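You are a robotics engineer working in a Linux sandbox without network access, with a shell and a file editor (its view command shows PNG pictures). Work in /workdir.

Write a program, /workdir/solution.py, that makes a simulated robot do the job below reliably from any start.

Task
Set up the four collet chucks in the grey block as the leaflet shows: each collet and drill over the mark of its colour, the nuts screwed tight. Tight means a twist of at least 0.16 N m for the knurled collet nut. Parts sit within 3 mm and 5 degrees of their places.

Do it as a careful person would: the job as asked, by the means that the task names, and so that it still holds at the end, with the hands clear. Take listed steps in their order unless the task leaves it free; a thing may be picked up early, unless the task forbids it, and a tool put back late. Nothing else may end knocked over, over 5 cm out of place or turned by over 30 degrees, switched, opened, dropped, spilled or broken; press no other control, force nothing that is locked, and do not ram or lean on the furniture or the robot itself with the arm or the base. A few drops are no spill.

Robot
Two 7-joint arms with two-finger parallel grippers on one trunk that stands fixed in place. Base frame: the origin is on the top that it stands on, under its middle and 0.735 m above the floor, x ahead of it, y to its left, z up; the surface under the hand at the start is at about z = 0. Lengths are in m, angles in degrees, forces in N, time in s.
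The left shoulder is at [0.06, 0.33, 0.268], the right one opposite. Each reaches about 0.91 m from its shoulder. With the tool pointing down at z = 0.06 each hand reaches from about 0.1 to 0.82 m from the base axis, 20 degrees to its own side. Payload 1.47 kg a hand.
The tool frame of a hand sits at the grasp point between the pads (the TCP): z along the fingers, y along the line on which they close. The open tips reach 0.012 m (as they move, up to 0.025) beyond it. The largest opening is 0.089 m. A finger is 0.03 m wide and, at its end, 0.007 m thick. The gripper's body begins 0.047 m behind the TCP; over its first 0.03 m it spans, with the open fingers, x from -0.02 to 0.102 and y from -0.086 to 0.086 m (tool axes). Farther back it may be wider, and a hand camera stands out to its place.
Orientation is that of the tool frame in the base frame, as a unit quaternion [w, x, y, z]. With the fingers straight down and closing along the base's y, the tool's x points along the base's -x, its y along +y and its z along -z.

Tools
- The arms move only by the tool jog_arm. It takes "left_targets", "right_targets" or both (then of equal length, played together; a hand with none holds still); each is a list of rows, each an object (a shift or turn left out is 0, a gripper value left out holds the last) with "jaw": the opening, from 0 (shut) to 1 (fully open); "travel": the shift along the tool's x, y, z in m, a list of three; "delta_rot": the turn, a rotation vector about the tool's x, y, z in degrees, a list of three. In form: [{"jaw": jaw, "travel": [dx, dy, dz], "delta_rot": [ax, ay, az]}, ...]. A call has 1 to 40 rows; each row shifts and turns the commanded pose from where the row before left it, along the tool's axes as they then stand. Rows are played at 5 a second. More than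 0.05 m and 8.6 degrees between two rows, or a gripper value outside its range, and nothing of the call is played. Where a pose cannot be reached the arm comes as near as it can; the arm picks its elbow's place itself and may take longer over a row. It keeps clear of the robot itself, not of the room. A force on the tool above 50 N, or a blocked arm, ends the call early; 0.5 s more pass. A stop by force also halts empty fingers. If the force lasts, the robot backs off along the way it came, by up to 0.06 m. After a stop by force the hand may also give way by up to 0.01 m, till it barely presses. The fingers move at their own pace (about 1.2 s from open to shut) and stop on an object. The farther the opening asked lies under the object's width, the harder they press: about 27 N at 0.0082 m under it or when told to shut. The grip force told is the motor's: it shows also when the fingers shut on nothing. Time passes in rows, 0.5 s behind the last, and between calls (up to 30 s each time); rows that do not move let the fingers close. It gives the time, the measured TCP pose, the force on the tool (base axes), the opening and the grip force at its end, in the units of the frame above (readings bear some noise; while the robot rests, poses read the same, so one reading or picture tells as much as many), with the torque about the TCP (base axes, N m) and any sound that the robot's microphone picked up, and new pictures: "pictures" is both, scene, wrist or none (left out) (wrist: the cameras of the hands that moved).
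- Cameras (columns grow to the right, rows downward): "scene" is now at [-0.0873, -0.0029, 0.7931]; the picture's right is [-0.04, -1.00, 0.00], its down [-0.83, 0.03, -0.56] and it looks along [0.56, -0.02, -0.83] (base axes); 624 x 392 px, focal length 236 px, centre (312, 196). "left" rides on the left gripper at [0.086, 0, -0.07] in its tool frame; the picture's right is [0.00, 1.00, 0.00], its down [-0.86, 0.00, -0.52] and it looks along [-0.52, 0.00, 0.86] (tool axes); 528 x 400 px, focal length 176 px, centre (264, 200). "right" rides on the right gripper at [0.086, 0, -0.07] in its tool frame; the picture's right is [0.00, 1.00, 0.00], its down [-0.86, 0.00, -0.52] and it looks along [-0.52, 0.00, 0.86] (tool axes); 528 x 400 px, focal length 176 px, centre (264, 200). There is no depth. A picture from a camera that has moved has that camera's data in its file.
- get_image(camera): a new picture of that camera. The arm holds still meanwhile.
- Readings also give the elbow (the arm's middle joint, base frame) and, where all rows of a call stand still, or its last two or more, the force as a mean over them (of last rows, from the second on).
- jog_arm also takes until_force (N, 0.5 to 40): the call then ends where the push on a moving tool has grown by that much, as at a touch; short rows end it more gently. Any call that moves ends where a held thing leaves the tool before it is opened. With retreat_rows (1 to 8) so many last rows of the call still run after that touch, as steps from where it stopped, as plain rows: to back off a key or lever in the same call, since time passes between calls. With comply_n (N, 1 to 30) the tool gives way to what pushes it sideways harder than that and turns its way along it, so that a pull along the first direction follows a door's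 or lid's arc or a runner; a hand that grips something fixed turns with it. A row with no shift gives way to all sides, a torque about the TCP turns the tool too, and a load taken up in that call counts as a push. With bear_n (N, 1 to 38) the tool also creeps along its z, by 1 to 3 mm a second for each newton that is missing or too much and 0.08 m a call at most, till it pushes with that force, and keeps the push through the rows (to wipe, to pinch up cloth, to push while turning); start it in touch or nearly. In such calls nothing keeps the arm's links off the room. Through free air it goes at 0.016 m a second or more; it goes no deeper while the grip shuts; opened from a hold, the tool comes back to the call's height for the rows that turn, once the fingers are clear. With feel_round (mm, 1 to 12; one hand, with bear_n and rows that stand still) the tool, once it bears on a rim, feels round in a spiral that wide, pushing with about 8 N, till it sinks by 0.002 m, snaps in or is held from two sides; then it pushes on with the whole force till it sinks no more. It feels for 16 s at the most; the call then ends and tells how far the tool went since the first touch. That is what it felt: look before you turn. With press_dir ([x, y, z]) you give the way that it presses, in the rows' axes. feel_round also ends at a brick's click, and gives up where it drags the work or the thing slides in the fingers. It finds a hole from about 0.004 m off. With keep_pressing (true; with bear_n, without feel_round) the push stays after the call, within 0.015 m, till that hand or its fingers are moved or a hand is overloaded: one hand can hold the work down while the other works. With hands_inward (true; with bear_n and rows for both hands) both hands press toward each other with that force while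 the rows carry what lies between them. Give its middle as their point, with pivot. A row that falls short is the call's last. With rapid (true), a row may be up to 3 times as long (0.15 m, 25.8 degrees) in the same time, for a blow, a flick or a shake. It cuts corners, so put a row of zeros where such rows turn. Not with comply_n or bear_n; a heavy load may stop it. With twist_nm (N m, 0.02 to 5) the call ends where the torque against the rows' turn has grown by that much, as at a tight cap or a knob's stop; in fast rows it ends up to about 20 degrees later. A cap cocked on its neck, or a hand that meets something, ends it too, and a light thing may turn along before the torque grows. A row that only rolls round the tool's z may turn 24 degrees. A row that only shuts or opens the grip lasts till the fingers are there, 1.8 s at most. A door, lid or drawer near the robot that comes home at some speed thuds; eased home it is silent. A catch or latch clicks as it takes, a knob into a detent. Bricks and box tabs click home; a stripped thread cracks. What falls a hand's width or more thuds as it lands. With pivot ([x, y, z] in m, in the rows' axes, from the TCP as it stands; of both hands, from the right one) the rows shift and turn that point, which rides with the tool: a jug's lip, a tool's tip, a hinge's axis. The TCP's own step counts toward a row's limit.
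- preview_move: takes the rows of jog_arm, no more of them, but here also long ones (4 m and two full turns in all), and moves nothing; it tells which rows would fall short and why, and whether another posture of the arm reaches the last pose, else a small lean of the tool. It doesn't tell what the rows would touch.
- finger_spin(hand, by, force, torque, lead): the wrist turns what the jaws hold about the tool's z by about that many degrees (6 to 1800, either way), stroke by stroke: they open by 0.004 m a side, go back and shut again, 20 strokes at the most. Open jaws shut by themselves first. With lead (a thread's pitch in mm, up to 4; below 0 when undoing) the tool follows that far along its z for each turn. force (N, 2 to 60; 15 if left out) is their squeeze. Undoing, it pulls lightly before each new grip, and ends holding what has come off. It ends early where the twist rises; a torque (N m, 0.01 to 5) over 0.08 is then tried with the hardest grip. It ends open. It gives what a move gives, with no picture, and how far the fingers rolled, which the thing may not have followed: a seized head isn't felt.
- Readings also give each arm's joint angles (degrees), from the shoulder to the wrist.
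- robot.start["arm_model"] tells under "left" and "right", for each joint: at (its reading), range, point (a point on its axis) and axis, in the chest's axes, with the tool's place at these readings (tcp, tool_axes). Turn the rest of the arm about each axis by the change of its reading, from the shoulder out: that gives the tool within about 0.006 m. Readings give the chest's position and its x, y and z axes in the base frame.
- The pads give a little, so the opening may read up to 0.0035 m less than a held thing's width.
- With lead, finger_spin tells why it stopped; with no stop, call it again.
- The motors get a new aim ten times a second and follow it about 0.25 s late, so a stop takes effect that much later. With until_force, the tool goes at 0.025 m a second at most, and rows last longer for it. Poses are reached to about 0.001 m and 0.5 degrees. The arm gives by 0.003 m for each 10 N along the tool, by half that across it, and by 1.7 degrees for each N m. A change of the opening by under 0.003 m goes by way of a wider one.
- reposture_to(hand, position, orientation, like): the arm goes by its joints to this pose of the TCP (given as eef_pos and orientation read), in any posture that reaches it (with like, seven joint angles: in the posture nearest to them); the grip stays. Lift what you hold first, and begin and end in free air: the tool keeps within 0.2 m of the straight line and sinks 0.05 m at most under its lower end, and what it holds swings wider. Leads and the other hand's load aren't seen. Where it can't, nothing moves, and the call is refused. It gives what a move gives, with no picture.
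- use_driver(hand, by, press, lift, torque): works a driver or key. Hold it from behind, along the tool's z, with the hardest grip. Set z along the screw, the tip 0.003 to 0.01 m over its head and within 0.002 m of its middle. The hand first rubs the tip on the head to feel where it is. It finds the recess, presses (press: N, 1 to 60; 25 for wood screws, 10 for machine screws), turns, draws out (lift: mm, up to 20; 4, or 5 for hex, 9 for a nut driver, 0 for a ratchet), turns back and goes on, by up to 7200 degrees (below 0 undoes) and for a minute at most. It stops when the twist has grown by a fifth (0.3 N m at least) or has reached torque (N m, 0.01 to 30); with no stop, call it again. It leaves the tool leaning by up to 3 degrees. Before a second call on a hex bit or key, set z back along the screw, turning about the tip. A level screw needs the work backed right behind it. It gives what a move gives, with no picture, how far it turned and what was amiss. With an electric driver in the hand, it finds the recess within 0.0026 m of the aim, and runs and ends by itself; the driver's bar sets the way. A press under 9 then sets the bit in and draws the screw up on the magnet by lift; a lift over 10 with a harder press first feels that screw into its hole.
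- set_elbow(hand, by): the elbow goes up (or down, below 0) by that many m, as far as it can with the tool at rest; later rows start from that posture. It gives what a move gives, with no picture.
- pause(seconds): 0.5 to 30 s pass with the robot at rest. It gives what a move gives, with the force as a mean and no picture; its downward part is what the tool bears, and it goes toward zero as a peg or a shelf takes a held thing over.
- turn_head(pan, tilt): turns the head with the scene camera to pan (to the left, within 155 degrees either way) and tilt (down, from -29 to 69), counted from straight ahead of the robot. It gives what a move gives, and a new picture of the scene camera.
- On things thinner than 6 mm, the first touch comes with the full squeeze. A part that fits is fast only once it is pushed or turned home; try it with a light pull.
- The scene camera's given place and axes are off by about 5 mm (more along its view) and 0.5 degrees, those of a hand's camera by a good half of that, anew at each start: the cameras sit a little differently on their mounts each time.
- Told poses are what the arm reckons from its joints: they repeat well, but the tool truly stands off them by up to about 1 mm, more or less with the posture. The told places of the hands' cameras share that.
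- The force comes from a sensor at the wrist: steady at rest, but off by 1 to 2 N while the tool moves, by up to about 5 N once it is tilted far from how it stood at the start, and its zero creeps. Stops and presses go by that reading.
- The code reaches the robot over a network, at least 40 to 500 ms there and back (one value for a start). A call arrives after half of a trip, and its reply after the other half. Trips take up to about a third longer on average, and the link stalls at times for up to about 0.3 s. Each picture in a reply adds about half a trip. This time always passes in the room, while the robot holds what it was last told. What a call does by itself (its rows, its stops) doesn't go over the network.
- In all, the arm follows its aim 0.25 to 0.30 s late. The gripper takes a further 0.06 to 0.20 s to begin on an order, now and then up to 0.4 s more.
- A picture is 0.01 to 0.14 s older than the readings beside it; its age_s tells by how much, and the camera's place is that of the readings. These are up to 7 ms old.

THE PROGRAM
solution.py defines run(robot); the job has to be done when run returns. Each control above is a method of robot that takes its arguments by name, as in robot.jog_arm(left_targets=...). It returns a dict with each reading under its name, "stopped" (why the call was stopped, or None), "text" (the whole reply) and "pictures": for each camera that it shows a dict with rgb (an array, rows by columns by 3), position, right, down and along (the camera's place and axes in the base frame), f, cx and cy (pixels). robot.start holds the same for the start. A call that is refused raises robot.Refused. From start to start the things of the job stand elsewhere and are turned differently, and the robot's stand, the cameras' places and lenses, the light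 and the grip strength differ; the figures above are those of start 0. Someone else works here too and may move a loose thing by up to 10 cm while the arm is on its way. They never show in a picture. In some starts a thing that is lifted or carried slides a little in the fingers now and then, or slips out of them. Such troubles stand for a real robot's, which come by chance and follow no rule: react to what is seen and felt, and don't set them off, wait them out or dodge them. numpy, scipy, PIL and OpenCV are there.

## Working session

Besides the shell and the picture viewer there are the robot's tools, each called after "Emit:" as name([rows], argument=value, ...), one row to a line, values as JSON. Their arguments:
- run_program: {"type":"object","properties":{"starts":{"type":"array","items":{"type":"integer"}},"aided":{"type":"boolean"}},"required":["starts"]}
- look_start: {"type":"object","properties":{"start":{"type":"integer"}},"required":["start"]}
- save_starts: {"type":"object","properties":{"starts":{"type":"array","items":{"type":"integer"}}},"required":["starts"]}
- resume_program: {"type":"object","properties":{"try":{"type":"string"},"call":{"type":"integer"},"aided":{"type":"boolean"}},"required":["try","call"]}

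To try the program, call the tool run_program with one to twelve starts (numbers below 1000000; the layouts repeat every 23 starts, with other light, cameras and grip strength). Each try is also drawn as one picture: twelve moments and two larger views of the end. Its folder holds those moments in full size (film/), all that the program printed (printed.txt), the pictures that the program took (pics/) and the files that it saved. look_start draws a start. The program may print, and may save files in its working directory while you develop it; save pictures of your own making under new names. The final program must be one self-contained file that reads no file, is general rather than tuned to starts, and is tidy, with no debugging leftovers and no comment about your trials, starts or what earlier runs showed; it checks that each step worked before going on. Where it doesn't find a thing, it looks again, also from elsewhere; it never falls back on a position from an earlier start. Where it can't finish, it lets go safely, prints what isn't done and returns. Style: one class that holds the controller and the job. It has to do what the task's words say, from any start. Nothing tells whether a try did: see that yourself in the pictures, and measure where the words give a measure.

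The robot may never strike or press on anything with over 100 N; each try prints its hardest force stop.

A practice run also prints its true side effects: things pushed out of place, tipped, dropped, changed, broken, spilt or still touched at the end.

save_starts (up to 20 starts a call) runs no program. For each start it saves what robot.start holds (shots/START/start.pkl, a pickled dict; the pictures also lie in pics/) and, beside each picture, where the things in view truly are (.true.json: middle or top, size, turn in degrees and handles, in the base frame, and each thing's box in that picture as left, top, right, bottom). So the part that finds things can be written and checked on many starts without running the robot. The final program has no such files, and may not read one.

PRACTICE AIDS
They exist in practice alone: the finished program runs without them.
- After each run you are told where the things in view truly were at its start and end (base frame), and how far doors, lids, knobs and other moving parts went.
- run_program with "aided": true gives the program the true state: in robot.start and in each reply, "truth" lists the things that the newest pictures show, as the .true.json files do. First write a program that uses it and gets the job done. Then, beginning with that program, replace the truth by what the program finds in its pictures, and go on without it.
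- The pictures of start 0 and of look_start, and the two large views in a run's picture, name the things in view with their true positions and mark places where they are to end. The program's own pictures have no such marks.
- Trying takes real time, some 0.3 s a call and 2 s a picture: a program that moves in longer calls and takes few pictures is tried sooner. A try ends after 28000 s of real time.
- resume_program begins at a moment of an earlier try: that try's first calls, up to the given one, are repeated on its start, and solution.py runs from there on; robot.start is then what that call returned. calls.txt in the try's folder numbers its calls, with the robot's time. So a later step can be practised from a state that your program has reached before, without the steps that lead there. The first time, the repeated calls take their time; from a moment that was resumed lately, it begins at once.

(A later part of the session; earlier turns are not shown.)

```bash
cd /workdir; cat src/30_find.py
```

```text
    # ------------------------------------------------------------------ the other things

    def find_leaflet(self):
        """Finds the leaflet's stand in the scene picture, by the leaflet's white top edge and the rim of the base plate."""
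        picture = self.robot.get_image(camera="scene")["pictures"]["scene"]
        shades = np.log(cv2.GaussianBlur(np.asarray(picture["rgb"], np.float32), (0, 0), 0.6) + 10)
        axes = np.array([picture["right"], picture["down"], picture["along"]]).T
        tops = np.stack(np.meshgrid(np.arange(0.04, 0.26, 0.003), np.arange(-0.15, 0.15, 0.004), LEAFLET_TOP), -1).reshape(-1, 1, 3)

        def steps(yaw, points, across):
            sides = []
            for side in (points, points + across):
                local = (tops + side @ about("z", yaw).T - picture["position"]) @ axes
                pixels = [picture["cx"], picture["cy"]] + picture["f"] * local[..., :2] / local[..., 2:]
                sides.append(cv2.remap(shades, np.float32(pixels), None, cv2.INTER_LINEAR))
            return sides[0] - sides[1]

        def score(yaw):
            edge = np.outer(np.linspace(-0.95, 0.95, 20), [0, LEAFLET_HALF_WIDTH, 0])
            flank = np.linspace([0.01 - LEAFLET_HEEL, 0, 0], [0.07, 0, 0], 8) + [0, LEAFLET_HALF_WIDTH - 0.005, -LEAFLET_TOP]
            rims = [steps(yaw, flank * [1, side, 1], [0, 0.01 * side, 0]) for side in (-1, 1)]
            rims.append(steps(yaw, edge[::2] - [LEAFLET_HEEL - 0.006, 0, LEAFLET_TOP], [-0.012, 0, 0]))
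            return (np.clip(steps(yaw, edge, [-0.008, 0, 0]).min(axis=2), -0.03, 0.25).sum(axis=1)
                    + np.minimum(np.linalg.norm(np.hstack(rims), axis=2), 0.25).sum(axis=1))

        yaw = max(np.arange(-20, 20, 0.8), key=lambda yaw: score(yaw).max())
        self.note("leaflet", score(yaw).max())
        if score(yaw).max() > 6:
            self.leaflet = tops[score(yaw).argmax(), 0], about("z", yaw)

    def unexplained(self, view, with_block=True):
        """Which pixels show neither the gripper nor the block (or only its marks), the leaflet or a known part."""
        solids = [part["foot"] + corners @ part["axes"].T for part in self.parts for _, _, corners in shape_of(part)]
        origin, axes, _ = self.block_model(np.zeros(3))
        eye, looks = self.camera(view)
        body = np.array(list(itertools.product((-1, 1), (-1, 1), (0, 1)))) * [*BLOCK_HALF, RAIL_TOP]
        flank = (body[4:] if eye[0] > origin[0] else body[:4]) * [1, 1, 0.8]
        solids += [origin + corners @ axes.T for corners in ([body] if with_block else [flank, *(mark[2] for mark in self.marks())])]
        if self.leaflet is not None:
            face = [(t * LEAFLET_DEPTH, side * LEAFLET_HALF_WIDTH, -t * LEAFLET_TOP) for t in (0, 0.97) for side in (-1, 1)]
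            solids.append(self.leaflet[0] + np.array(face) @ self.leaflet[1].T)
        known = np.zeros(view["free"].shape, np.uint8)
        for corners in solids:
            if len(corners) <= 8:
                corners = np.concatenate([np.linspace(a, b, 20) for a, b in itertools.combinations(corners, 2)])
            corners = corners[(corners - eye) @ looks[:, 2] > 0.02]
            if len(corners):
                self.fill(known, self.project(view, corners))
        return view["free"] * (1 - cv2.dilate(known, np.ones((3, 3), np.uint8)))

    def plan_grid(self, cell):
        return np.arange(0.14, 0.72, cell), self.block[1] + np.arange(-WORK_HALF_WIDTH - 0.03, WORK_HALF_WIDTH + 0.03, cell)

    def showing_shade(self, view, name):
        """How surely each pixel shows a marking colour, bright steel or dark steel, rather than the table, a shadow or wood."""
        if name not in ("bright", "dark"):
            return self.painted(view, name.split()[-1])
        grey, grid = view["rgb"].max(axis=2), self.plan_grid(0.01)
        table = self.plan_view(view, grey, *grid, 0.0)[self.plan_view(view, self.unexplained(view), *grid, 0.0) > 0.99]
        level = np.median(table) if table.size else np.median(grey)
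        shade = 0.62 - grey / level if name == "dark" else grey / (cv2.medianBlur(np.uint8(grey / 2), 41) * 2.0 + 1) - 1.1
        return np.clip(shade / 0.17, 0, 1) * np.clip((0.3 - np.ptp(view["rgb"], axis=2) / level) / 0.12, 0, 1)

    def nearness(self, view, x, y):
        """How well a view shows a place on the table: near 1 from straight above, less from afar and aslant."""
        eye = self.camera(view)[0]
        return (0.27 ** 2 * eye[2]) ** 2 / ((x - eye[0]) ** 2 + (y - eye[1]) ** 2 + eye[2] ** 2) ** 3

    def showing(self, views, point):
        """The three views that show a point best."""
        rated = [(self.nearness(view, *point[:2]) * self.sample(view["free"], self.project(view, point[None]))[0], view)
                 for view in views]
        return [view for rating, view in sorted(rated, key=lambda pair: -pair[0])[:3] if rating > 0.08]

    def blobs(self, views, name, levels, radius, most):
        """The places, each on one of the levels, at which the views agree on an unexplained blob of a colour."""
        cell = 0.0015
        xs, ys = self.plan_grid(cell)
        images = [self.showing_shade(view, name) for view in views]
        sigma, responses = 0.6 * radius / cell, []
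        for z in levels:
            weights = [self.plan_view(view, self.unexplained(view, z < RAIL_TOP + 0.002), xs, ys, z)
                       * self.nearness(view, xs[:, None], ys) for view in views]
            total = sum(weight * self.plan_view(view, image, xs, ys, z) for weight, view, image in zip(weights, views, images))
            plan = (total / (sum(weights) + 0.1)).astype(np.float32)
            responses.append(cv2.GaussianBlur(plan, (0, 0), sigma) - cv2.GaussianBlur(plan, (0, 0), 2.2 * sigma))
        response, level = np.max(responses, axis=0), np.argmax(responses, axis=0)
        peaks = np.argwhere((response == ndimage.maximum_filter(response, 29)) & (response > 0.03))
        peaks = sorted(peaks, key=lambda peak: -response[tuple(peak)])[:most]
        self.note("blobs", name, [round(float(response[i, j]), 2) for i, j in peaks])
        return [np.array([xs[i], ys[j], levels[level[i, j]]]) for i, j in peaks]

    def slopes(self, view, name):
        """How steeply a channel falls at each pixel, along the columns and the rows."""
        if ("slopes", name) not in view:
            smooth = cv2.GaussianBlur(self.channel(view, name), (0, 0), 0.8)
            view["slopes", name] = -np.dstack(np.gradient(smooth)[::-1]) * view["free"][..., None]
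        return view["slopes", name]

    def likeness(self, views, part, shifts, ends_only=False):
        """A quick measure of how well a part's outline lies on edges, for each of the shifts."""
        scores = []
        for view in views:
            at, normals, channels = self.outline(view, shape_of(part), part["foot"], part["axes"])
            pixels = self.project(view, part["foot"] + at @ part["axes"].T + shifts[:, None]).astype(np.float32)
            counted = np.abs(normals[:, 1]) >= 0.5 * ends_only
            for name in set(channels[counted]):
                chosen = counted & (channels == name)
                slope = cv2.remap(self.slopes(view, "dark" if name == "any" else name), pixels[:, chosen], None, cv2.INTER_LINEAR)
                fall = (slope * normals[chosen]).sum(axis=2)
                scores.append(np.tanh(np.abs(fall) / 5) / (1 + ends_only) if name == "any" else np.tanh(fall / 5))
        return np.concatenate(scores, axis=1).mean(axis=1)

    def likeliest(self, views, guesses, shifts):
        """The guesses, each shifted to where it matches the views best; the best come first."""
        scores = [self.likeness(views, guess, shifts) for guess in guesses]
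        return sorted((dict(guess, foot=guess["foot"] + shifts[score.argmax()], likeness=score.max())
                       for guess, score in zip(guesses, scores)), key=lambda guess: -guess["likeness"])

    @staticmethod
    def level_shifts(spread):
        line = np.arange(-spread, spread + 0.0001, 0.0015)
        return np.array(list(itertools.product(line, line, [0.0])))

    def shank_first(self, views, drill):
        """A fallen drill with its foot at the smoother end, since its outline is much the same both ways round."""
        def roughness(sense):
            points = eye_catcher(drill) + np.outer(sense * np.linspace(0.011, 0.037, 20), drill["axes"][:, 2])
            steps = [np.diff(self.sample(self.channel(view, "dark"), self.project(view, points))[self.in_sight(view, points, [drill])])
                     for view in views]
            return np.median(np.abs(np.concatenate([*steps, [2.0]])))

        half_turn = drill["axes"] @ about("x", 180) @ drill["axes"].T
        return turned(drill, half_turn, eye_catcher(drill)) if roughness(-1) > roughness(1) else drill

    def refine(self, views, part, aside=0.01, up=None, lean=None):
        """A resting part fitted to the views, with the share and number of its outline's points that were found."""
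        def model(values):
            moved = turned(part, cv2.Rodrigues(np.radians(values[3:6]))[0], eye_catcher(part))
            return moved["foot"] + values[:3], moved["axes"] @ about("z", values[6]), None

        if part["kind"] == "drill" and not on_end(part):
            part = self.shank_first(views, part)
        firm = on_end(part) and not lean
        up, lean = up or (0.0002 if firm else 0.001), lean or (0.1 if firm else 1)
        slack = [aside, aside, up, lean, lean, 0.01 if firm else 20, 10 if part["kind"] == "chuck" else 0.01]
        values, share, count = self.fit(views, shape_of(part), model, slack, (3, 2), spare=[part])
        foot, axes, _ = model(values)
        part = dict(part, foot=foot, axes=axes, share=share, count=count / len(views))
        return dict(part, paint=max(self.paint_on(view, part) for view in views))

    def paint_on(self, view, part):
        """How much of a part's coloured piece shows its colour."""
        if not part["colour"]:
            return 1.0
        inside = np.zeros(view["free"].shape, np.uint8)
        at, _, _ = self.outline(view, shape_of(part)[:1], part["foot"], part["axes"])
        cv2.fillPoly(inside, [self.project(view, part["foot"] + at @ part["axes"].T).round().astype(np.int32)], 1)
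        return (self.painted(view, part["colour"]) * inside).sum() / max(inside.sum(), 1)

    @staticmethod
    def convincing(part):
        """Whether a fit shows a part; a collet on its head hides its colour, so more of its outline has to be seen."""
        coloured = part["paint"] > 0.04 or (tilt_of(part) > 170 and part["count"] > 28)
        vivid = part["kind"] == "collet" and not on_end(part) and part["paint"] > 0.6
        return coloured and part["share"] > (0.29 if vivid else 0.44) and part["count"] > (12 if part["colour"] else 25)

    def plausible(self, views, part):
        """Whether a fallen part would lie outside the table and the known things, and is not just a mark on a rail."""
        middle, radius = eye_catcher(part)[None], shape_of(part)[0][1][:, 1].max()
        return (self.clearance(middle) > 0.4 * radius - 0.004 and corners_of(part)[:, 2].min() > -0.005
                and any(self.sample(self.unexplained(view, False), self.project(view, middle))[0] > 0.5 for view in views))

    @staticmethod
    def attitudes(kind, colour, centre, tilts):
        """Parts with their eye-catcher at a point, at the tilts and turned every way."""
        middle, parts = eye_height(kind, colour), []
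        for tilt in tilts:
            headings = range(0, 360, 5 if kind == "drill" else 12) if tilt % 180 else range(0, 180, 15 if kind == "chuck" else 180)
            for axes in (about("z", heading) @ about("x", tilt) for heading in headings):
                parts.append(new_part(kind, colour, centre - middle * axes[:, 2], axes))
        return parts

    def match_resting(self, views, kind, colour, centre, tilt, height):
        """The parts that explain a blob best, if they rest in a given way."""
        level = height + eye_height(kind, colour) * np.cos(np.radians(tilt))
        if abs(level - centre[2]) > 0.035:
            return []
        centre = self.on_level(views[0], self.project(views[0], centre), level)
        guesses = self.likeliest(views, self.attitudes(kind, colour, centre, [tilt]), self.level_shifts(0.0045 if colour else 0.015))
        return [self.refine(views, guess) for guess in guesses[:2]]

    def match_propped(self, views, kind, colour, centre):
        """The parts that explain a blob best, at any height and tilt."""
        guesses = self.attitudes(kind, colour, centre, range(0, 181, 18))
        guesses = self.likeliest(views[:1], guesses, self.level_shifts(0.0045 if colour else 0.015))[:12]
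        depths = np.outer(np.linspace(-1, 1, 15), unit(centre - self.camera(views[0])[0]))
        for step in (12, 8, 6, 4, 2):
            shifts = (0.002 * step * depths[:, None] + self.level_shifts(0.0015)).reshape(-1, 3)
            turns = [np.eye(3)] + [about(axis, sense * step * (3 if axis == "z" else 1)) for axis in "xyz" for sense in (-1, 1)]
            families = [[turned(guess, guess["axes"] @ turn @ guess["axes"].T, eye_catcher(guess)) for turn in turns] for guess in guesses]
            guesses = [self.likeliest(views, family, shifts)[0] for family in families]
            guesses = sorted(guesses, key=lambda guess: -guess["likeness"])[:max(2, step // 2)]
        return [self.refine(views, guess, up=0.01, lean=10) for guess in guesses]

    def spot(self, views, kind, colour, wanted, fallen):
        """Searches the views for standing or for fallen parts that are not known yet; the surest come first."""
        name, profile, _ = pieces(kind, colour)[0]
        rests, radius, found = RESTS[kind] if fallen else RESTS[kind][:1], profile[:, 1].max(), []
        levels = FALLEN_LEVELS if fallen else [rests[0][1] + eye_height(kind, colour)]
        leads = [(centre, rests) for centre in self.blobs(views, name, levels, max(radius, 0.004), wanted + 3)]
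        if fallen and kind == "collet":
            feet = self.blobs(views, "bright", [rests[-1][1]], 0.0095, 12)
            leads += [(foot - eye_height(kind, colour) * UP, rests[-1:]) for foot in feet]
        for centre, ways in leads:
            seeing = self.showing(views, centre)
            if len(seeing) > 1:
                matches = [part for rest in ways for part in self.match_resting(seeing, kind, colour, centre, *rest)]
                if len(ways) > 1:
                    matches += [dict(part, share=part["share"] - 0.06) for part in self.match_propped(seeing, kind, colour, centre)]
                found += [part for part in matches if not fallen or self.plausible(seeing, part)]
        self.note("spot", kind, colour, sorted([(round(float(p["share"]), 2), round(p["count"])) for p in found])[::-1][:6])
        parts = []
        for part in sorted(filter(self.convincing, found), key=lambda part: -part["share"]):
            if all(np.linalg.norm(eye_catcher(part) - eye_catcher(other)) > 0.03 for other in parts):
                parts.append(part)
        return parts[:wanted]

    def locate(self, views, part, shifts, **slack):
        """The part as the views show it, where it is expected or off by one of the shifts, or None."""
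        fits = [self.refine(views, guess, **slack) for guess in (part, *self.likeliest(views, [part], shifts))]
        self.note("locate", part, fits)
        return max(filter(self.convincing, fits), key=lambda fit: fit["share"], default=None)

    def sight(self, views, part):
        """Measures a resting part anew; returns whether it still is about where it was."""
        found = self.locate(views, part, self.level_shifts(0.0075))
        part.update(found or {})
        return bool(found)

    def shifted_hold(self, hand, slide, tilt, sway=0.0, spin=0.0, ahead=0.0, aside=0.0):
        """The held part, had it slid along its axis, tilted between the fingers, swayed toward one of them or spun."""
        part, tool = self.carried(hand), self.measured(hand)[1]
        pivot = along_part(part, (self.measured_pose(hand)[:3] - part["foot"]) @ part["axes"][:, 2] + 0.01)
        part = turned(part, cv2.Rodrigues(tool @ np.radians([sway, tilt, 0]))[0], pivot)
        return dict(part, foot=along_part(part, slide) + tool @ [ahead, aside, 0], axes=part["axes"] @ about("z", spin))

    def match_hold(self, hand, view, slides, tilts, sways):
        """The change in the hold that explains a view best, and the share of the part's outline that it explains."""
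        def model(values):
            shifted = self.shifted_hold(hand, *(start + values))
            return shifted["foot"], shifted["axes"], None

        part, rated = self.held[hand], []
        for tilt, sway in itertools.product(tilts, sways):
            guess = self.shifted_hold(hand, 0, tilt, sway)
            scores = self.likeness([view], guess, np.outer(slides, guess["axes"][:, 2]), ends_only=len(sways) == 1)
            scores -= 0.1 * np.tanh(abs(tilt) / 8) + 0.1 * np.tanh(np.abs(slides) / 0.01)
            rated.append((scores.max(), slides[scores.argmax()], tilt, sway, 0, 0, 0))
        start = np.array(max(rated)[1:])
        play = 0.0002 * abs(start[1]) + 1e-6
        slack = [0.001 + play, 0.5 if part["kind"] == "drill" else 4, 0.1 * len(sways), 3 if part["kind"] == "chuck" else 0.01,
                 play, 0.0003]
        values, share, _ = self.fit([view], shape_of(part), model, slack, (5, 3, 3, 2, 2) if play > 0.002 else (3, 2, 2), spare=[part])
        return start + values, share

    def sight_held(self, hand, view):
        """Measures how a held part has moved between the fingers; returns whether it has tilted much."""
        if not self.still_holds(hand):
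            raise RuntimeError("it slipped out of the fingers")
        part = self.held[hand]
        change, share = self.match_hold(hand, view, np.arange(-0.02, 0.0101, 0.0005), range(-24, 25), [0])
        if share < 0.66:
            sways = range(-21, 22, 3) if part["kind"] == "drill" else (-1, 0, 1)
            wider = self.match_hold(hand, view, np.arange(-0.055, 0.0101, 0.001), range(-60, 61, 3), sways)
            self.note("wider", wider[0] * [1000, 1, 1, 1, 1000, 1000], wider[1])
            if wider[1] > max(share + 0.12, 0.55):
                change, share = wider
        slide, tilt, sway, spin, ahead, _ = change * (share > 0.44)
        self.note("held", part["kind"], slide * 1000, tilt, spin, share)
        slipped = abs(slide) > 0.0015 or abs(tilt) > 2
        part.update(self.shifted_hold(hand, slide * slipped, tilt * slipped, 0, spin, ahead * slipped))
        self.take_hold(hand, part)
        if max(abs(tilt), abs(sway)) > 5:
            part["stood at"] = None
        if abs(sway) > 5:
            raise RuntimeError("it hangs askew from the fingertips")
        return abs(tilt) > 5

    def in_seat(self, view, part, colour, height):
        """Looks for a part on the station of a colour, about at a height; returns it as it sits there, or None."""
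        guess = dict(part, foot=np.array([*self.station_in(view, colour), height]), axes=about("z", self.block[2] + 90))
        return self.locate([view], guess, np.outer(np.arange(-0.004, 0.03, 0.001), UP), aside=0.0002, up=0.005)

    def missing(self):
        """How many parts of each kind and colour are unaccounted for."""
        counts = {("chuck", None): 4, ("nut", None): 4, **{pair: 1 for pair in itertools.product(("collet", "drill"), COLOURS)}}
        for part in self.parts:
            counts[part["kind"], part["colour"]] -= 1
        return {pair: count for pair, count in counts.items() if count > 0}

    def forget(self, part):
        self.parts = [other for other in self.parts if other["identity"] is not part["identity"]]
        self.last_seen = part["foot"][:2]

    def take_stock(self, views, fallen):
        """Checks the loose parts against the views and searches these for the missing ones, also for fallen ones if asked."""
        for part in list(self.parts):
            seeing = self.showing(views, eye_catcher(part))
            if not part["station"] and len(seeing) > 1 and self.nearness(seeing[0], *part["foot"][:2]) > 0.4:
                if not self.sight(seeing, part):
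                    self.forget(part)
        for (kind, colour), count in self.missing().items():
            # A nut looks much the same either way up, so a fallen one is told by comparing all its ways to rest.
            found = [] if fallen and kind == "nut" else self.spot(views, kind, colour, count, fallen=False)
            self.parts += found
            if found and kind in HOLDER_MARGIN:
                self.set_holder(kind)
        for (kind, colour), count in self.missing().items() if fallen else ():
            self.parts += self.spot(views, kind, colour, count, fallen)

    def set_holder(self, kind):
        """Takes the holder of the chucks or the drills to be the box round those that stand in it."""
        feet = [part["foot"][:2] for part in self.parts if part["kind"] == kind and upright(part) and not part["station"]]
        centre, size, yaw = cv2.minAreaRect(np.float32(feet) * 1000)
        half = np.array(size) / 2000 + HOLDER_MARGIN[kind]
        self.fixtures[kind, len(self.fixtures)] = (np.array(centre) / 1000, yaw, half, 0, HOLDER_TOP)

    def look_down(self, x, y):
        """A view from over a place on the table as a list, which is empty if no hand can get there."""
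        hand = "left" if y > self.block[1] else "right"
        poses = [[x, y, z, 180, lean] for lean in (0, -15) for z in (0.17, 0.21)]
        pose = self.best_pose(hand, poses, FULL_GAP, enough=0.03, least=0.025)
        if pose is None:
            return []
        self.use(hand)
        self.travel(hand, pose, gap=FULL_GAP)
        return [self.look(hand)]

    def survey(self, hand):
        """Views of the table on a hand's side of the block."""
        offsets = [0.02, 0.14, 0.26, 0.37] if hand == "left" else [-0.10, -0.22, -0.33]
        places = [(0.51, offset) for offset in offsets] + [(0.38, offset) for offset in offsets[:0:-1]]
        return [view for x, offset in places for view in self.look_down(x, self.block[1] + offset)]

    def search(self, kind, colour):
        """Looks for a part from more and more places, beginning where something was last seen."""
        places = [(x, self.block[1] + offset) for x in (0.35, 0.46, 0.57) for offset in np.arange(-0.34, 0.40, 0.103)]
        places.sort(key=lambda place: np.hypot(*(np.subtract(place, self.last_seen))))
        views = []
        for first in range(0, len(places), 4):
            if first == 4:
                self.park_both()
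                self.find_leaflet()
            for x, y in sorted(places[first:first + 4], key=lambda place: place[1]):
                views += self.look_down(x, y)
            self.take_stock(views, fallen=True)
            if self.loose(kind, colour) and (first or (kind, None) not in self.missing()):
                return
        self.attempts[kind, colour] += 5
        raise RuntimeError("it was not found")
```

```bash
cd /workdir; cat src/40_job.py
```

```text
    # ------------------------------------------------------------------ taking a part

    def loose(self, kind, colour):
        return [part for part in self.parts if part["kind"] == kind and part["colour"] in (None, colour) and not part["station"]]

    def placed(self, kind, colour):
        return next((part for part in self.parts if part["kind"] == kind and part["station"] == colour), None)

    def may_work_at(self, hand, pose):
        """Whether fingertips and wrist keep away from the other, parked hand and from the ends of the table."""
        tip, wrist = SIDE[hand] * (pose[1] - self.block[1] - np.array([0, HAND_LENGTH]) * tool_axes(*pose[3:])[1, 2])
        return min(tip, wrist) > -0.18 and max(tip, wrist - 0.04) < WORK_HALF_WIDTH + 0.04 * SIDE[hand]

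    def strain(self, hand, pose):
        """Grows as the upper arm comes down, and steeply as it nears the leaflet."""
        joints = self.posture(hand, np.asarray(pose, float))
        return 4 * max(0.0, joints[1] - 28) + 8000 * max(0.0, 0.022 - self.arm_room(hand, joints))

    def awkwardness(self, hand, pose, yaw=180.0):
        return abs(pose[3] - yaw) + self.strain(hand, pose)

    def handiest(self, places, lean):
        """Both hands, first the one that reaches some places with less strain."""
        return sorted(SIDE, key=lambda hand: max(self.strain(hand, [x, y, 0.06, 180, lean]) - SIDE[hand] * y for x, y in places))

    def grasp_at(self, hand, part, height, yaw, lean):
        """The pose with the pads over a part's axis, as far as what the part rests on allows."""
        tip, easy = along_part(part, height), self.easy_yaw(hand, part["foot"])
        if not upright(part):
            axis, along = part["axes"][:, 2], tool_axes(yaw, lean)[:, 2]
            tip += max(0.0, 0.008 - HALF_PAD * abs(along @ axis)) * unit(along - (along @ axis) * axis)
            floor = max(corners_of(part)[:, 2].min(), 0.0) + (-0.001 if part["kind"] == "drill" else 0.0015)
            tip[2] = max(tip[2], floor + HALF_PAD * abs(np.sin(np.radians(lean))))
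        return np.array([*tip, easy + wrapped(yaw - easy), lean])

    def standing_grasps(self, hand, part):
        """The ways to take a standing part, best first."""
        kind = part["kind"]
        turn = wrapped(self.block[2] + 90 - heading_of(part["axes"][:, 0]), 180) if kind == "chuck" else 0.0

        def hidden(pose):
            eye = pose[:3] + tool_axes(*pose[3:]) @ (CAMERA - TIP)
            return self.clearance(np.linspace(eye_catcher(part), eye, 40)[7:], [part]) < 0.005

        poses = [self.grasp_at(hand, part, GRIP_HEIGHT[kind], yaw, lean) for yaw in range(0, 360, 10) for lean in LEANS[kind]]
        return sorted(poses, key=lambda pose: (hidden(pose), self.awkwardness(hand, pose, 180 - 10 * SIDE[hand] - turn / 2) - 4 * pose[4]))

    def fallen_grasps(self, hand, part, detour_count):
        """The ways to take a fallen part that need a given number of detours, best first."""
        kind, axis, poses = part["kind"], part["axes"][:, 2], []
        yaws = range(0, 360, 15) if on_end(part) else [heading_of(axis), heading_of(-axis)]
        for yaw, lean in itertools.product(yaws, range(-39, MOST_LEAN, 3)):
            slant = slant_of(axis @ tool_axes(yaw, lean))
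            if max(detours(kind, slant + error) for error in (-2, 2)) == detour_count:
                poses += [self.grasp_at(hand, part, height, yaw, lean) for height in grip_heights(kind, slant)]
        return sorted(poses, key=lambda pose: abs(pose[4]) + 0.1 * abs(pose[3] - 180) + self.strain(hand, pose))

    def choose_grasp(self, hand, part, detour_counts=(0, 1, 2), without=None, **room):
        """The most direct grasp that has not failed and that there is room for, also if another part were gone."""
        for count in [0] if upright(part) else detour_counts:
            poses = self.standing_grasps(hand, part) if upright(part) else self.fallen_grasps(hand, part, count)
            poses = [pose for pose in poses if self.may_work_at(hand, pose)
                     and all(np.abs(wrapped(pose[3:] - failed[3:], 180)).max() > 24 for failed in part["failed grasps"])]
            pose = self.best_pose(hand, poses, OPENING[part["kind"]], spare=[part, without], **room)
            if pose is not None:
                return pose
        return None

    def choose_hand(self, part, colour, without=None):
        """The hand that can best take a part to the station of a colour, or None."""
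        hands = self.handiest([part["foot"][:2], self.station(colour)], LEANS[part["kind"]][0])
        return next((hand for count, hand in itertools.product(range(1 if upright(part) else 3), hands)
                     if self.choose_grasp(hand, part, [count], without) is not None), None)

    def come_round(self, hand, part):
        """Brings the open fingers round a part, following it if it has been moved a little."""
        for _ in range(4):
            pose = self.choose_grasp(hand, part)
            if pose is None:
                raise RuntimeError("there is no room to take it")
            hover = corners_of(part)[:, 2].max() + 0.018 + HALF_PAD * abs(np.sin(np.radians(pose[4])))
            self.travel(hand, at_height(pose, hover), gap=OPENING[part["kind"]])
            for lowered in (False, True):
                before = dict(part)
                if not self.sight([self.look(hand)], part):
                    self.forget(part)
                    raise RuntimeError("it is no longer where it was seen")
                turn = 0.0 if on_end(part) else wrapped(heading_of(part["axes"][:, 2]) - heading_of(before["axes"][:, 2]))
                shift = (part["foot"] + about("z", turn) @ (pose[:3] - before["foot"]) - pose[:3])[:2]
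                if np.linalg.norm(shift) > 0.004 or abs(turn) > 10:
                    break
                pose = pose + [*shift, 0, turn, 0]
                if np.linalg.norm(shift) > 0.0004 or abs(turn) > 1:
                    self.move(hand, at_height(pose, self.pose[hand][2]))
                if lowered:
                    return
                if self.lower(hand, pose[2], 4, step=0.005) > pose[2] + 0.0035:
                    part["failed grasps"].append(pose)
                    break
            self.move(hand, at_height(self.pose[hand], hover), step=0.015)
        raise RuntimeError("the fingers did not get round it")

    def pick(self, hand, part):
        self.use(hand)
        self.come_round(hand, part)
        by_shank = part["kind"] == "chuck" and (self.pose[hand][:3] - eye_catcher(part)) @ part["axes"][:, 2] < 0
        if abs(self.set_gap(hand, 0) - (SHANK_WIDTH if by_shank else width_of(part))) > 0.0035:
            self.set_gap(hand, OPENING[part["kind"]])
            self.forget(part)
            raise RuntimeError("the fingers did not close on it")
        part["stood at"] = self.pose[hand] if upright(part) else None
        self.take_hold(hand, part)
        self.move(hand, raised(self.pose[hand], 0.04), step=0.012)
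        if part["kind"] == "chuck" and not upright(part):
            # A chuck is heavy enough to droop between the fingers.
            lifted = raised(self.pose[hand], 0.05)
            self.move(hand, lifted, np.append(lifted[:4], min(lifted[4], 0)), step=0.012)
            self.sight_held(hand, self.look(hand))

    def take_hold(self, hand, part):
        """Notes how a part sits between the fingers, which bring its axis into their middle plane."""
        tip, tool = self.measured_pose(hand)[:3], self.measured(hand)[1]
        axes = tool.T @ part["axes"]
        squared = cv2.Rodrigues(np.cross(axes[:, 2], unit(axes[:, 2] * [1, 0, 1])))[0]
        part["grip"] = new_part(part["kind"], part["colour"], tool.T @ (part["foot"] - tip) * [1, 0, 1], squared @ axes)
        self.held[hand] = part

    def carried(self, hand, pose=None):
        """A copy of the held part, where it is with the hand as it stands or in a pose."""
        part, pose = self.held[hand], pose if pose is None else np.asarray(pose, float)
        tip, tool = (self.measured_pose(hand)[:3], self.measured(hand)[1]) if pose is None else (pose[:3], tool_axes(*pose[3:]))
        return dict(part, foot=tip + tool @ part["grip"]["foot"], axes=tool @ part["grip"]["axes"])

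    def slant(self, hand):
        return slant_of(self.held[hand]["grip"]["axes"][:, 2])

    def still_holds(self, hand):
        return self.gap(hand) > 0.4 * width_of(self.held[hand])

    def let_go(self, hand):
        """Opens the fingers and lifts them off the part, which is returned as it was left."""
        part = self.held[hand]
        part.update(self.carried(hand))
        self.set_gap(hand, OPENING[part["kind"]])
        self.held[hand] = None
        self.move(hand, raised(self.pose[hand], 0.03), step=0.015)
        return part

    def put_down(self, hand, pose):
        self.travel(hand, raised(pose, 0.08))
        self.lower(hand, min(pose[2] - 0.006, 0.015), 4)
        part = self.let_go(hand)
        if not upright(part):
            part.update(settled(part))
        self.last_seen = part["foot"][:2]

    def open_space(self, part, shift=0.0):
        """How far a part, if shifted, is from other things; near the table's far edge there is counted to be none."""
        corners = corners_of(part) + shift
        return self.clearance(corners, [part]) if corners[:, 0].max() < self.block[0] + WORK_DEPTH else -1.0

    def free_spot(self, hand):
        """The pose that puts the held part on the table where it can be taken better than it is held now."""
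        kind = self.held[hand]["kind"]
        spots = [self.block[:2] + [x, SIDE[hand] * y] for x in np.arange(-0.04, 0.17, 0.025) for y in np.arange(-0.09, 0.38, 0.03)]
        spots.sort(key=lambda spot: np.hypot(*(spot - self.pose[hand][:2])))
        for lean, margin in itertools.product(resting_leans(kind, self.slant(hand))[:1], (0.04, 0.02, 0.01)):
            height = -corners_of(self.carried(hand, [0, 0, 0, 0, lean]))[:, 2].min()
            for spot, turn in itertools.product(spots, (0, -80, 80)):
                pose = np.array([*spot, height, self.easy_yaw(hand, spot) + turn, lean])
                part = settled(self.carried(hand, pose))
                if (self.open_space(part) > margin and self.may_work_at(hand, pose)
                        and self.best_pose(hand, [pose], OPENING[kind], least=0.008) is not None):
                    grasp = self.choose_grasp(hand, part, [int(tilt_of(part) > 170)], enough=margin / 2, least=margin / 2)
                    if grasp is not None and self.strain(hand, grasp) < 2 / margin:
                        return pose
        raise RuntimeError("there is no free spot to put it on")

    def drag(self, part):
        """Rolls or slides a hemmed-in part toward the open, with shut fingertips resting on it; returns whether it could."""
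        crest, top, points = eye_catcher(part)[:2], prisms_of(part)[0][-1], self.hand_points(0)
        ways = [about("z", heading)[:, 0] for heading in range(0, 360, 15)]
        rated = [([self.open_space(part, far * way) for far in (0, 0.008, 0.016)], way) for way in ways]
        for rooms, way in sorted(rated, key=lambda pair: -pair[0][-1]):
            if min(rooms) < rooms[0] - 0.002:
                continue
            for ahead, hand, turn in itertools.product((-0.01, 0, 0.01), self.handiest([crest], 0), (0, 180)):
                easy = self.easy_yaw(hand, crest)
                start, end = (np.array([*(crest + far * way[:2]), top, easy + wrapped(heading_of(way) + turn - easy), 0])
                              for far in (ahead, 0.028 - ahead))
                if all(self.may_work_at(hand, pose) and self.reaches(hand, pose) and self.room(pose, points, [part]) > 0.001
                       for pose in (start, end)):
                    self.use(hand)
                    self.travel(hand, raised(start, 0.02), gap=0.001)
                    self.lower(hand, top - 0.004, 3, step=0.0015)
                    self.move(hand, raised(self.pose[hand], -0.002))
                    self.note("drag", self.pose[hand] * 1000, top * 1000, self.force(hand))
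                    self.move(hand, at_height(end, self.pose[hand][2]), step=0.003, until_force=15)
                    self.note("drag", self.pose[hand] * 1000, top * 1000, self.force(hand))
                    self.move(hand, raised(self.pose[hand], 0.04), step=0.012)
                    self.forget(part)
                    return True
        return False

    # ------------------------------------------------------------------ setting a part in

    def holding(self, hand, foot, yaw):
        """The pose that holds the part upright with its foot at a point."""
        lean = self.slant(hand)
        return np.array([*(foot - self.carried(hand, [0, 0, 0, yaw, lean])["foot"]), yaw, lean])

    def flats_along_rails(self, hand, yaw):
        """The nearest yaw at which the held chuck's flats lie along the rails."""
        chuck = self.carried(hand, self.holding(hand, np.zeros(3), yaw))
        return yaw + wrapped(self.block[2] + 90 - heading_of(chuck["axes"][:, 0]), 180)

    def seating_yaw(self, hand, colour):
        kind = self.held[hand]["kind"]
        yaws = [self.flats_along_rails(hand, yaw) for yaw in (90, 270)] if kind == "chuck" else range(90, 271, 10)
        poses = [self.holding(hand, [*self.station(colour), SEAT[kind]], yaw) for yaw in yaws]
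        pose = self.best_pose(hand, sorted(poses, key=lambda pose: self.awkwardness(hand, pose)), OPENING[kind], enough=0.004)
        if pose is None:
            raise RuntimeError("there is no room to set it in")
        return pose[3]

    def insert(self, hand, colour):
        """Lowers the held part into its seat, feeling round for it if need be; returns whether it was felt to bottom."""
        kind = self.held[hand]["kind"]
        entry = {"chuck": RAIL_TOP, "nut": SEAT["drill"] + DRILL_LENGTH[colour]}.get(kind, RIM[kind])
        for _ in range(3):
            yaw = self.seating_yaw(hand, colour)
            self.travel(hand, self.holding(hand, [*self.station(colour), entry + 0.018], yaw))
            view = self.look(hand)
            if not self.sight_held(hand, view):
                break
        place, above = self.station_in(view, colour), entry + 0.006
        offsets, turns, offset, turn = list(PECKS), [2.5, -2.5, 5, -5, 8, -8], np.zeros(2), 0.0
        while offsets and turns:
            aim = place + about("z", yaw)[:2, :2] @ offset
            yaw = self.flats_along_rails(hand, yaw) if kind == "chuck" else yaw
            over = self.holding(hand, [*aim, above], yaw + turn)
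            if over[2] > self.pose[hand][2]:
                self.move(hand, at_height(self.pose[hand], over[2]), step=0.006)
            self.move(hand, at_height(over, self.pose[hand][2]), step=0.004, turn=2)
            self.lower(hand, over[2] - above + SEAT[kind] - 0.004, PUSH[kind])
            if not self.still_holds(hand):
                raise RuntimeError("it slipped out of the fingers")
            if self.carried(hand)["foot"][2] > DEEP[kind]:
                self.sight_held(hand, self.look(hand))
            height = self.carried(hand)["foot"][2]
            self.note("lowered", kind, colour, offset * 1000, turn, height * 1000, self.force(hand))
            if height < DEEP[kind]:
                return abs(height - SEAT[kind]) < 0.0015
            if kind == "chuck" and height < 0.016:
                turn, above = turns.pop(0), 0.016
            else:
                offset, above = offsets.pop(0), max(height, RIM[kind]) + 0.004
        raise RuntimeError("it did not go into its seat")

    def check_seat(self, hand, part, colour):
        """Looks whether a part that was let go has sunk into its seat."""
        self.forget(part)
        seat = SEAT[part["kind"]]
        found = self.in_seat(self.look(hand), part, colour, seat)
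        for yaw in (180, 180 - 50 * SIDE[hand]):
            if not found:
                self.travel(hand, [*self.station(colour) + [0.02, 0], 0.2, yaw, 0], gap=FULL_GAP)
                found = self.in_seat(self.look(hand), part, colour, seat)
        if found:
            part.update(found)
            self.parts.append(part)
        if not found or found["foot"][2] > seat + 0.0028:
            raise RuntimeError("it does not sit in its seat")

    def set_in(self, hand, colour):
        """Sets the held part in, and makes sure by feel or by sight that it sits in its seat."""
        try:
            bottomed = self.insert(hand, colour)
        except RuntimeError:
            if self.still_holds(hand) or np.hypot(*(self.pose[hand][:2] - self.station(colour))) > 0.02:
                raise
            bottomed = False
        part = self.let_go(hand)
        if not bottomed or part["stood at"] is None:
            self.check_seat(hand, part, colour)
        part.update(station=colour, foot=np.array([*self.station(colour), SEAT[part["kind"]]]), axes=about("z", self.block[2] + 90))

    def bring(self, kind, colour):
        """Takes a part to the station of a colour or, if that takes several steps, does the next of them."""
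        def can_wait(part):
            return upright(part) and all(np.hypot(*(part["foot"][:2] - self.station(mark))) > 0.04 for mark in COLOURS)

        parts = sorted(self.loose(kind, colour), key=lambda part: (can_wait(part), -part["foot"][1]))
        for part in parts:
            hand = self.choose_hand(part, colour)
            if hand:
                self.pick(hand, part)
                if part["stood at"] is None and detours(kind, self.slant(hand)):
                    return self.put_down(hand, self.free_spot(hand))
                return self.set_in(hand, colour)
        for part, other in itertools.product(parts, self.parts):
            if other["kind"] in ("collet", "nut") and not other["station"] and 0 < np.linalg.norm(other["foot"] - part["foot"]) < 0.13:
                hand = self.choose_hand(part, colour, without=other) and self.choose_hand(other, colour)
                if hand:
                    self.pick(hand, other)
                    return self.put_down(hand, self.free_spot(hand))
        self.last_seen = parts[0]["foot"][:2]
        parts[0]["failed grasps"].clear()
        if upright(parts[0]) or not self.drag(parts[0]):
            self.attempts[kind, colour] += 3
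            raise RuntimeError("there is no room to take it")

    def set_all(self, kind):
        """One step of the leaflet: a part of a kind goes to each station that is ready for it."""
        below = KINDS[:KINDS.index(kind)]
        while True:
            colours = [colour for colour in self.order if all(self.placed(other, colour) for other in below)
                       and not self.placed(kind, colour) and self.attempts[kind, colour] < 12]
            if not colours:
                return
            colours.sort(key=lambda colour: self.station(colour)[1] * (1 if kind in ("collet", "drill") else -1))
            colour = min(colours, key=lambda colour: self.attempts[kind, colour] // 4)
            self.attempts[kind, colour] += 1
            try:
                if self.attempts[kind, colour] > 1 or not self.loose(kind, colour):
                    self.search(kind, colour)
                self.bring(kind, colour)
            except self.mishaps as mishap:
                print("The %s for the %s mark: %s" % (kind, colour, mishap))
                self.recover()

    def recover(self):
        """After a mishap, leaves both hands empty and above everything."""
        for hand in SIDE:
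            try:
                if self.held[hand] and self.still_holds(hand):
                    pose = self.held[hand]["stood at"]
                    self.put_down(hand, self.free_spot(hand) if pose is None else pose)
            except self.mishaps as mishap:
                print("The %s could not be put back: %s" % (self.held[hand]["kind"], mishap))
                self.lower(hand, 0.02, 4)
            if self.held[hand]:
                self.forget(self.carried(hand))
                self.held[hand] = None
            if self.state[hand + "_finger_force"] > 3:
                self.set_gap(hand, self.gap(hand) + 0.012)
            if self.pose[hand][2] < 0.19:
                self.move(hand, at_height(self.pose[hand], 0.2), step=0.02)

    # ------------------------------------------------------------------ screwing

    def twist(self, hand, centre):
        """The torque on the hand about the vertical through a place."""
        lever = self.measured(hand)[0] - [*centre, 0.0]
        return self.state[hand + "_ft_torque"][2] + np.cross(lever, self.force(hand))[2]

    def stroke(self, hand, pose_at, first, last, pace):
        """Turns the nut between the open fingers by one stroke; returns how far it went and the twist that it took."""
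        centre = pose_at(first)[:2]
        self.move(hand, pose_at(first))
        idle = self.twist(hand, centre)
        if abs(self.set_gap(hand, 0) - NUT_WIDTH) > 0.0035:
            raise RuntimeError("the fingers did not close on it")
        while self.pose[hand][3] > last + 0.5 and self.twist(hand, centre) - idle < TIGHT_TWIST:
            if self.twist(hand, centre) - idle < 0.1 and self.pose[hand][3] > last + 4:
                self.move(hand, pose_at(last), turn=pace, twist_nm=0.18)
                if self.twist(hand, centre) - idle >= 0.1 or self.pose[hand][3] < last + 0.5:
                    continue
            self.move(hand, pose_at(max(last, self.pose[hand][3] - 4)))
        loaded = self.twist(hand, centre)
        self.note("stroke", first - self.pose[hand][3], loaded - idle, self.force(hand))
        self.set_gap(hand, SCREWING_GAP)
        return first - self.pose[hand][3], loaded - self.twist(hand, centre)

    def tighten(self, colour):
        """Screws a nut down. The drill is too long to go inside the hand, so the hand leans and swings round it."""
        nut = self.placed("nut", colour)
        hand = self.handiest([nut["foot"][:2]], SCREWING_LEAN)[0]
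        points, own = self.hand_points(SCREWING_GAP), [self.placed(kind, colour) for kind in ("chuck", "collet", "nut")]

        def pose_at(yaw):
            return np.array([*nut["foot"][:2], SCREWING_HEIGHT, yaw, SCREWING_LEAN])

        def end_of_swing(sense):
            for yaw in middle + sense * np.arange(1, 71):
                pose = pose_at(yaw)
                if not self.reaches(hand, pose) or self.strain(hand, pose) > most or self.room(pose, points, own) < 0.004:
                    break
            return yaw - sense

        middle = 180 + self.block[2]
        most = self.strain(hand, pose_at(middle)) + 60
        first, last = end_of_swing(1), end_of_swing(-1)
        self.note("swing", colour, hand, first, last, most)
        if first - last < 12:
            raise RuntimeError("there is no room to turn it")
        self.use(hand)
        self.travel(hand, pose_at(middle), gap=SCREWING_GAP)
        total, hard_strokes = 0.0, 0
        while hard_strokes < 2 and total < 1600:
            turn, twist = self.stroke(hand, pose_at, first, last, 8 if total + first - last < THREAD_TURN else 4)
            total += max(turn, 10)
            hard_strokes = hard_strokes + 1 if twist > ENOUGH_TWIST else 0
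        self.move(hand, pose_at(middle))
        self.move(hand, raised(pose_at(middle), 0.045), step=0.015)
        found = self.in_seat(self.look(hand), nut, colour, TIGHT_SEAT)
        self.note("screwed", colour, total, twist)
        if hard_strokes < 2:
            raise RuntimeError("it did not come tight")
        if total < 0.8 * THREAD_TURN and not (found and found["foot"][2] < TIGHT_SEAT + 0.002):
            raise RuntimeError("it jammed before it was down")
        self.tight.add(colour)

    def tighten_all(self):
        for colour in sorted(self.order, key=lambda colour: self.station(colour)[1]) * 2:
            if self.placed("nut", colour) and colour not in self.tight:
                try:
                    self.tighten(colour)
                except self.mishaps as mishap:
                    print("The nut at the %s mark: %s" % (colour, mishap))
                    self.recover()

    # ------------------------------------------------------------------ the job

    def get_bearings(self):
        self.unwind()
        self.find_leaflet()
        self.find_block()
        views = []
        for hand in SIDE:
            self.use(hand)
            self.calibrate(hand)
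            views += self.survey(hand)
        self.take_stock(views, fallen=False)

    def report(self):
        undone = ["the %s at the %s mark is not set" % pair for pair in itertools.product(KINDS, COLOURS) if not self.placed(*pair)]
        undone += ["the nut at the %s mark is not tight" % colour for colour in COLOURS if colour not in self.tight]
        print("Not done: " + "; ".join(undone) + "." if undone else "All four chucks are set up and their nuts are tight.")

    def run(self):
        try:
            self.get_bearings()
            for _ in range(2):
                self.attempts.clear()
                for kind in KINDS:
                    self.set_all(kind)
            self.tighten_all()
            self.park_both()
        except self.mishaps as mishap:
            print("Stopped: %s" % mishap)
        self.report()
```

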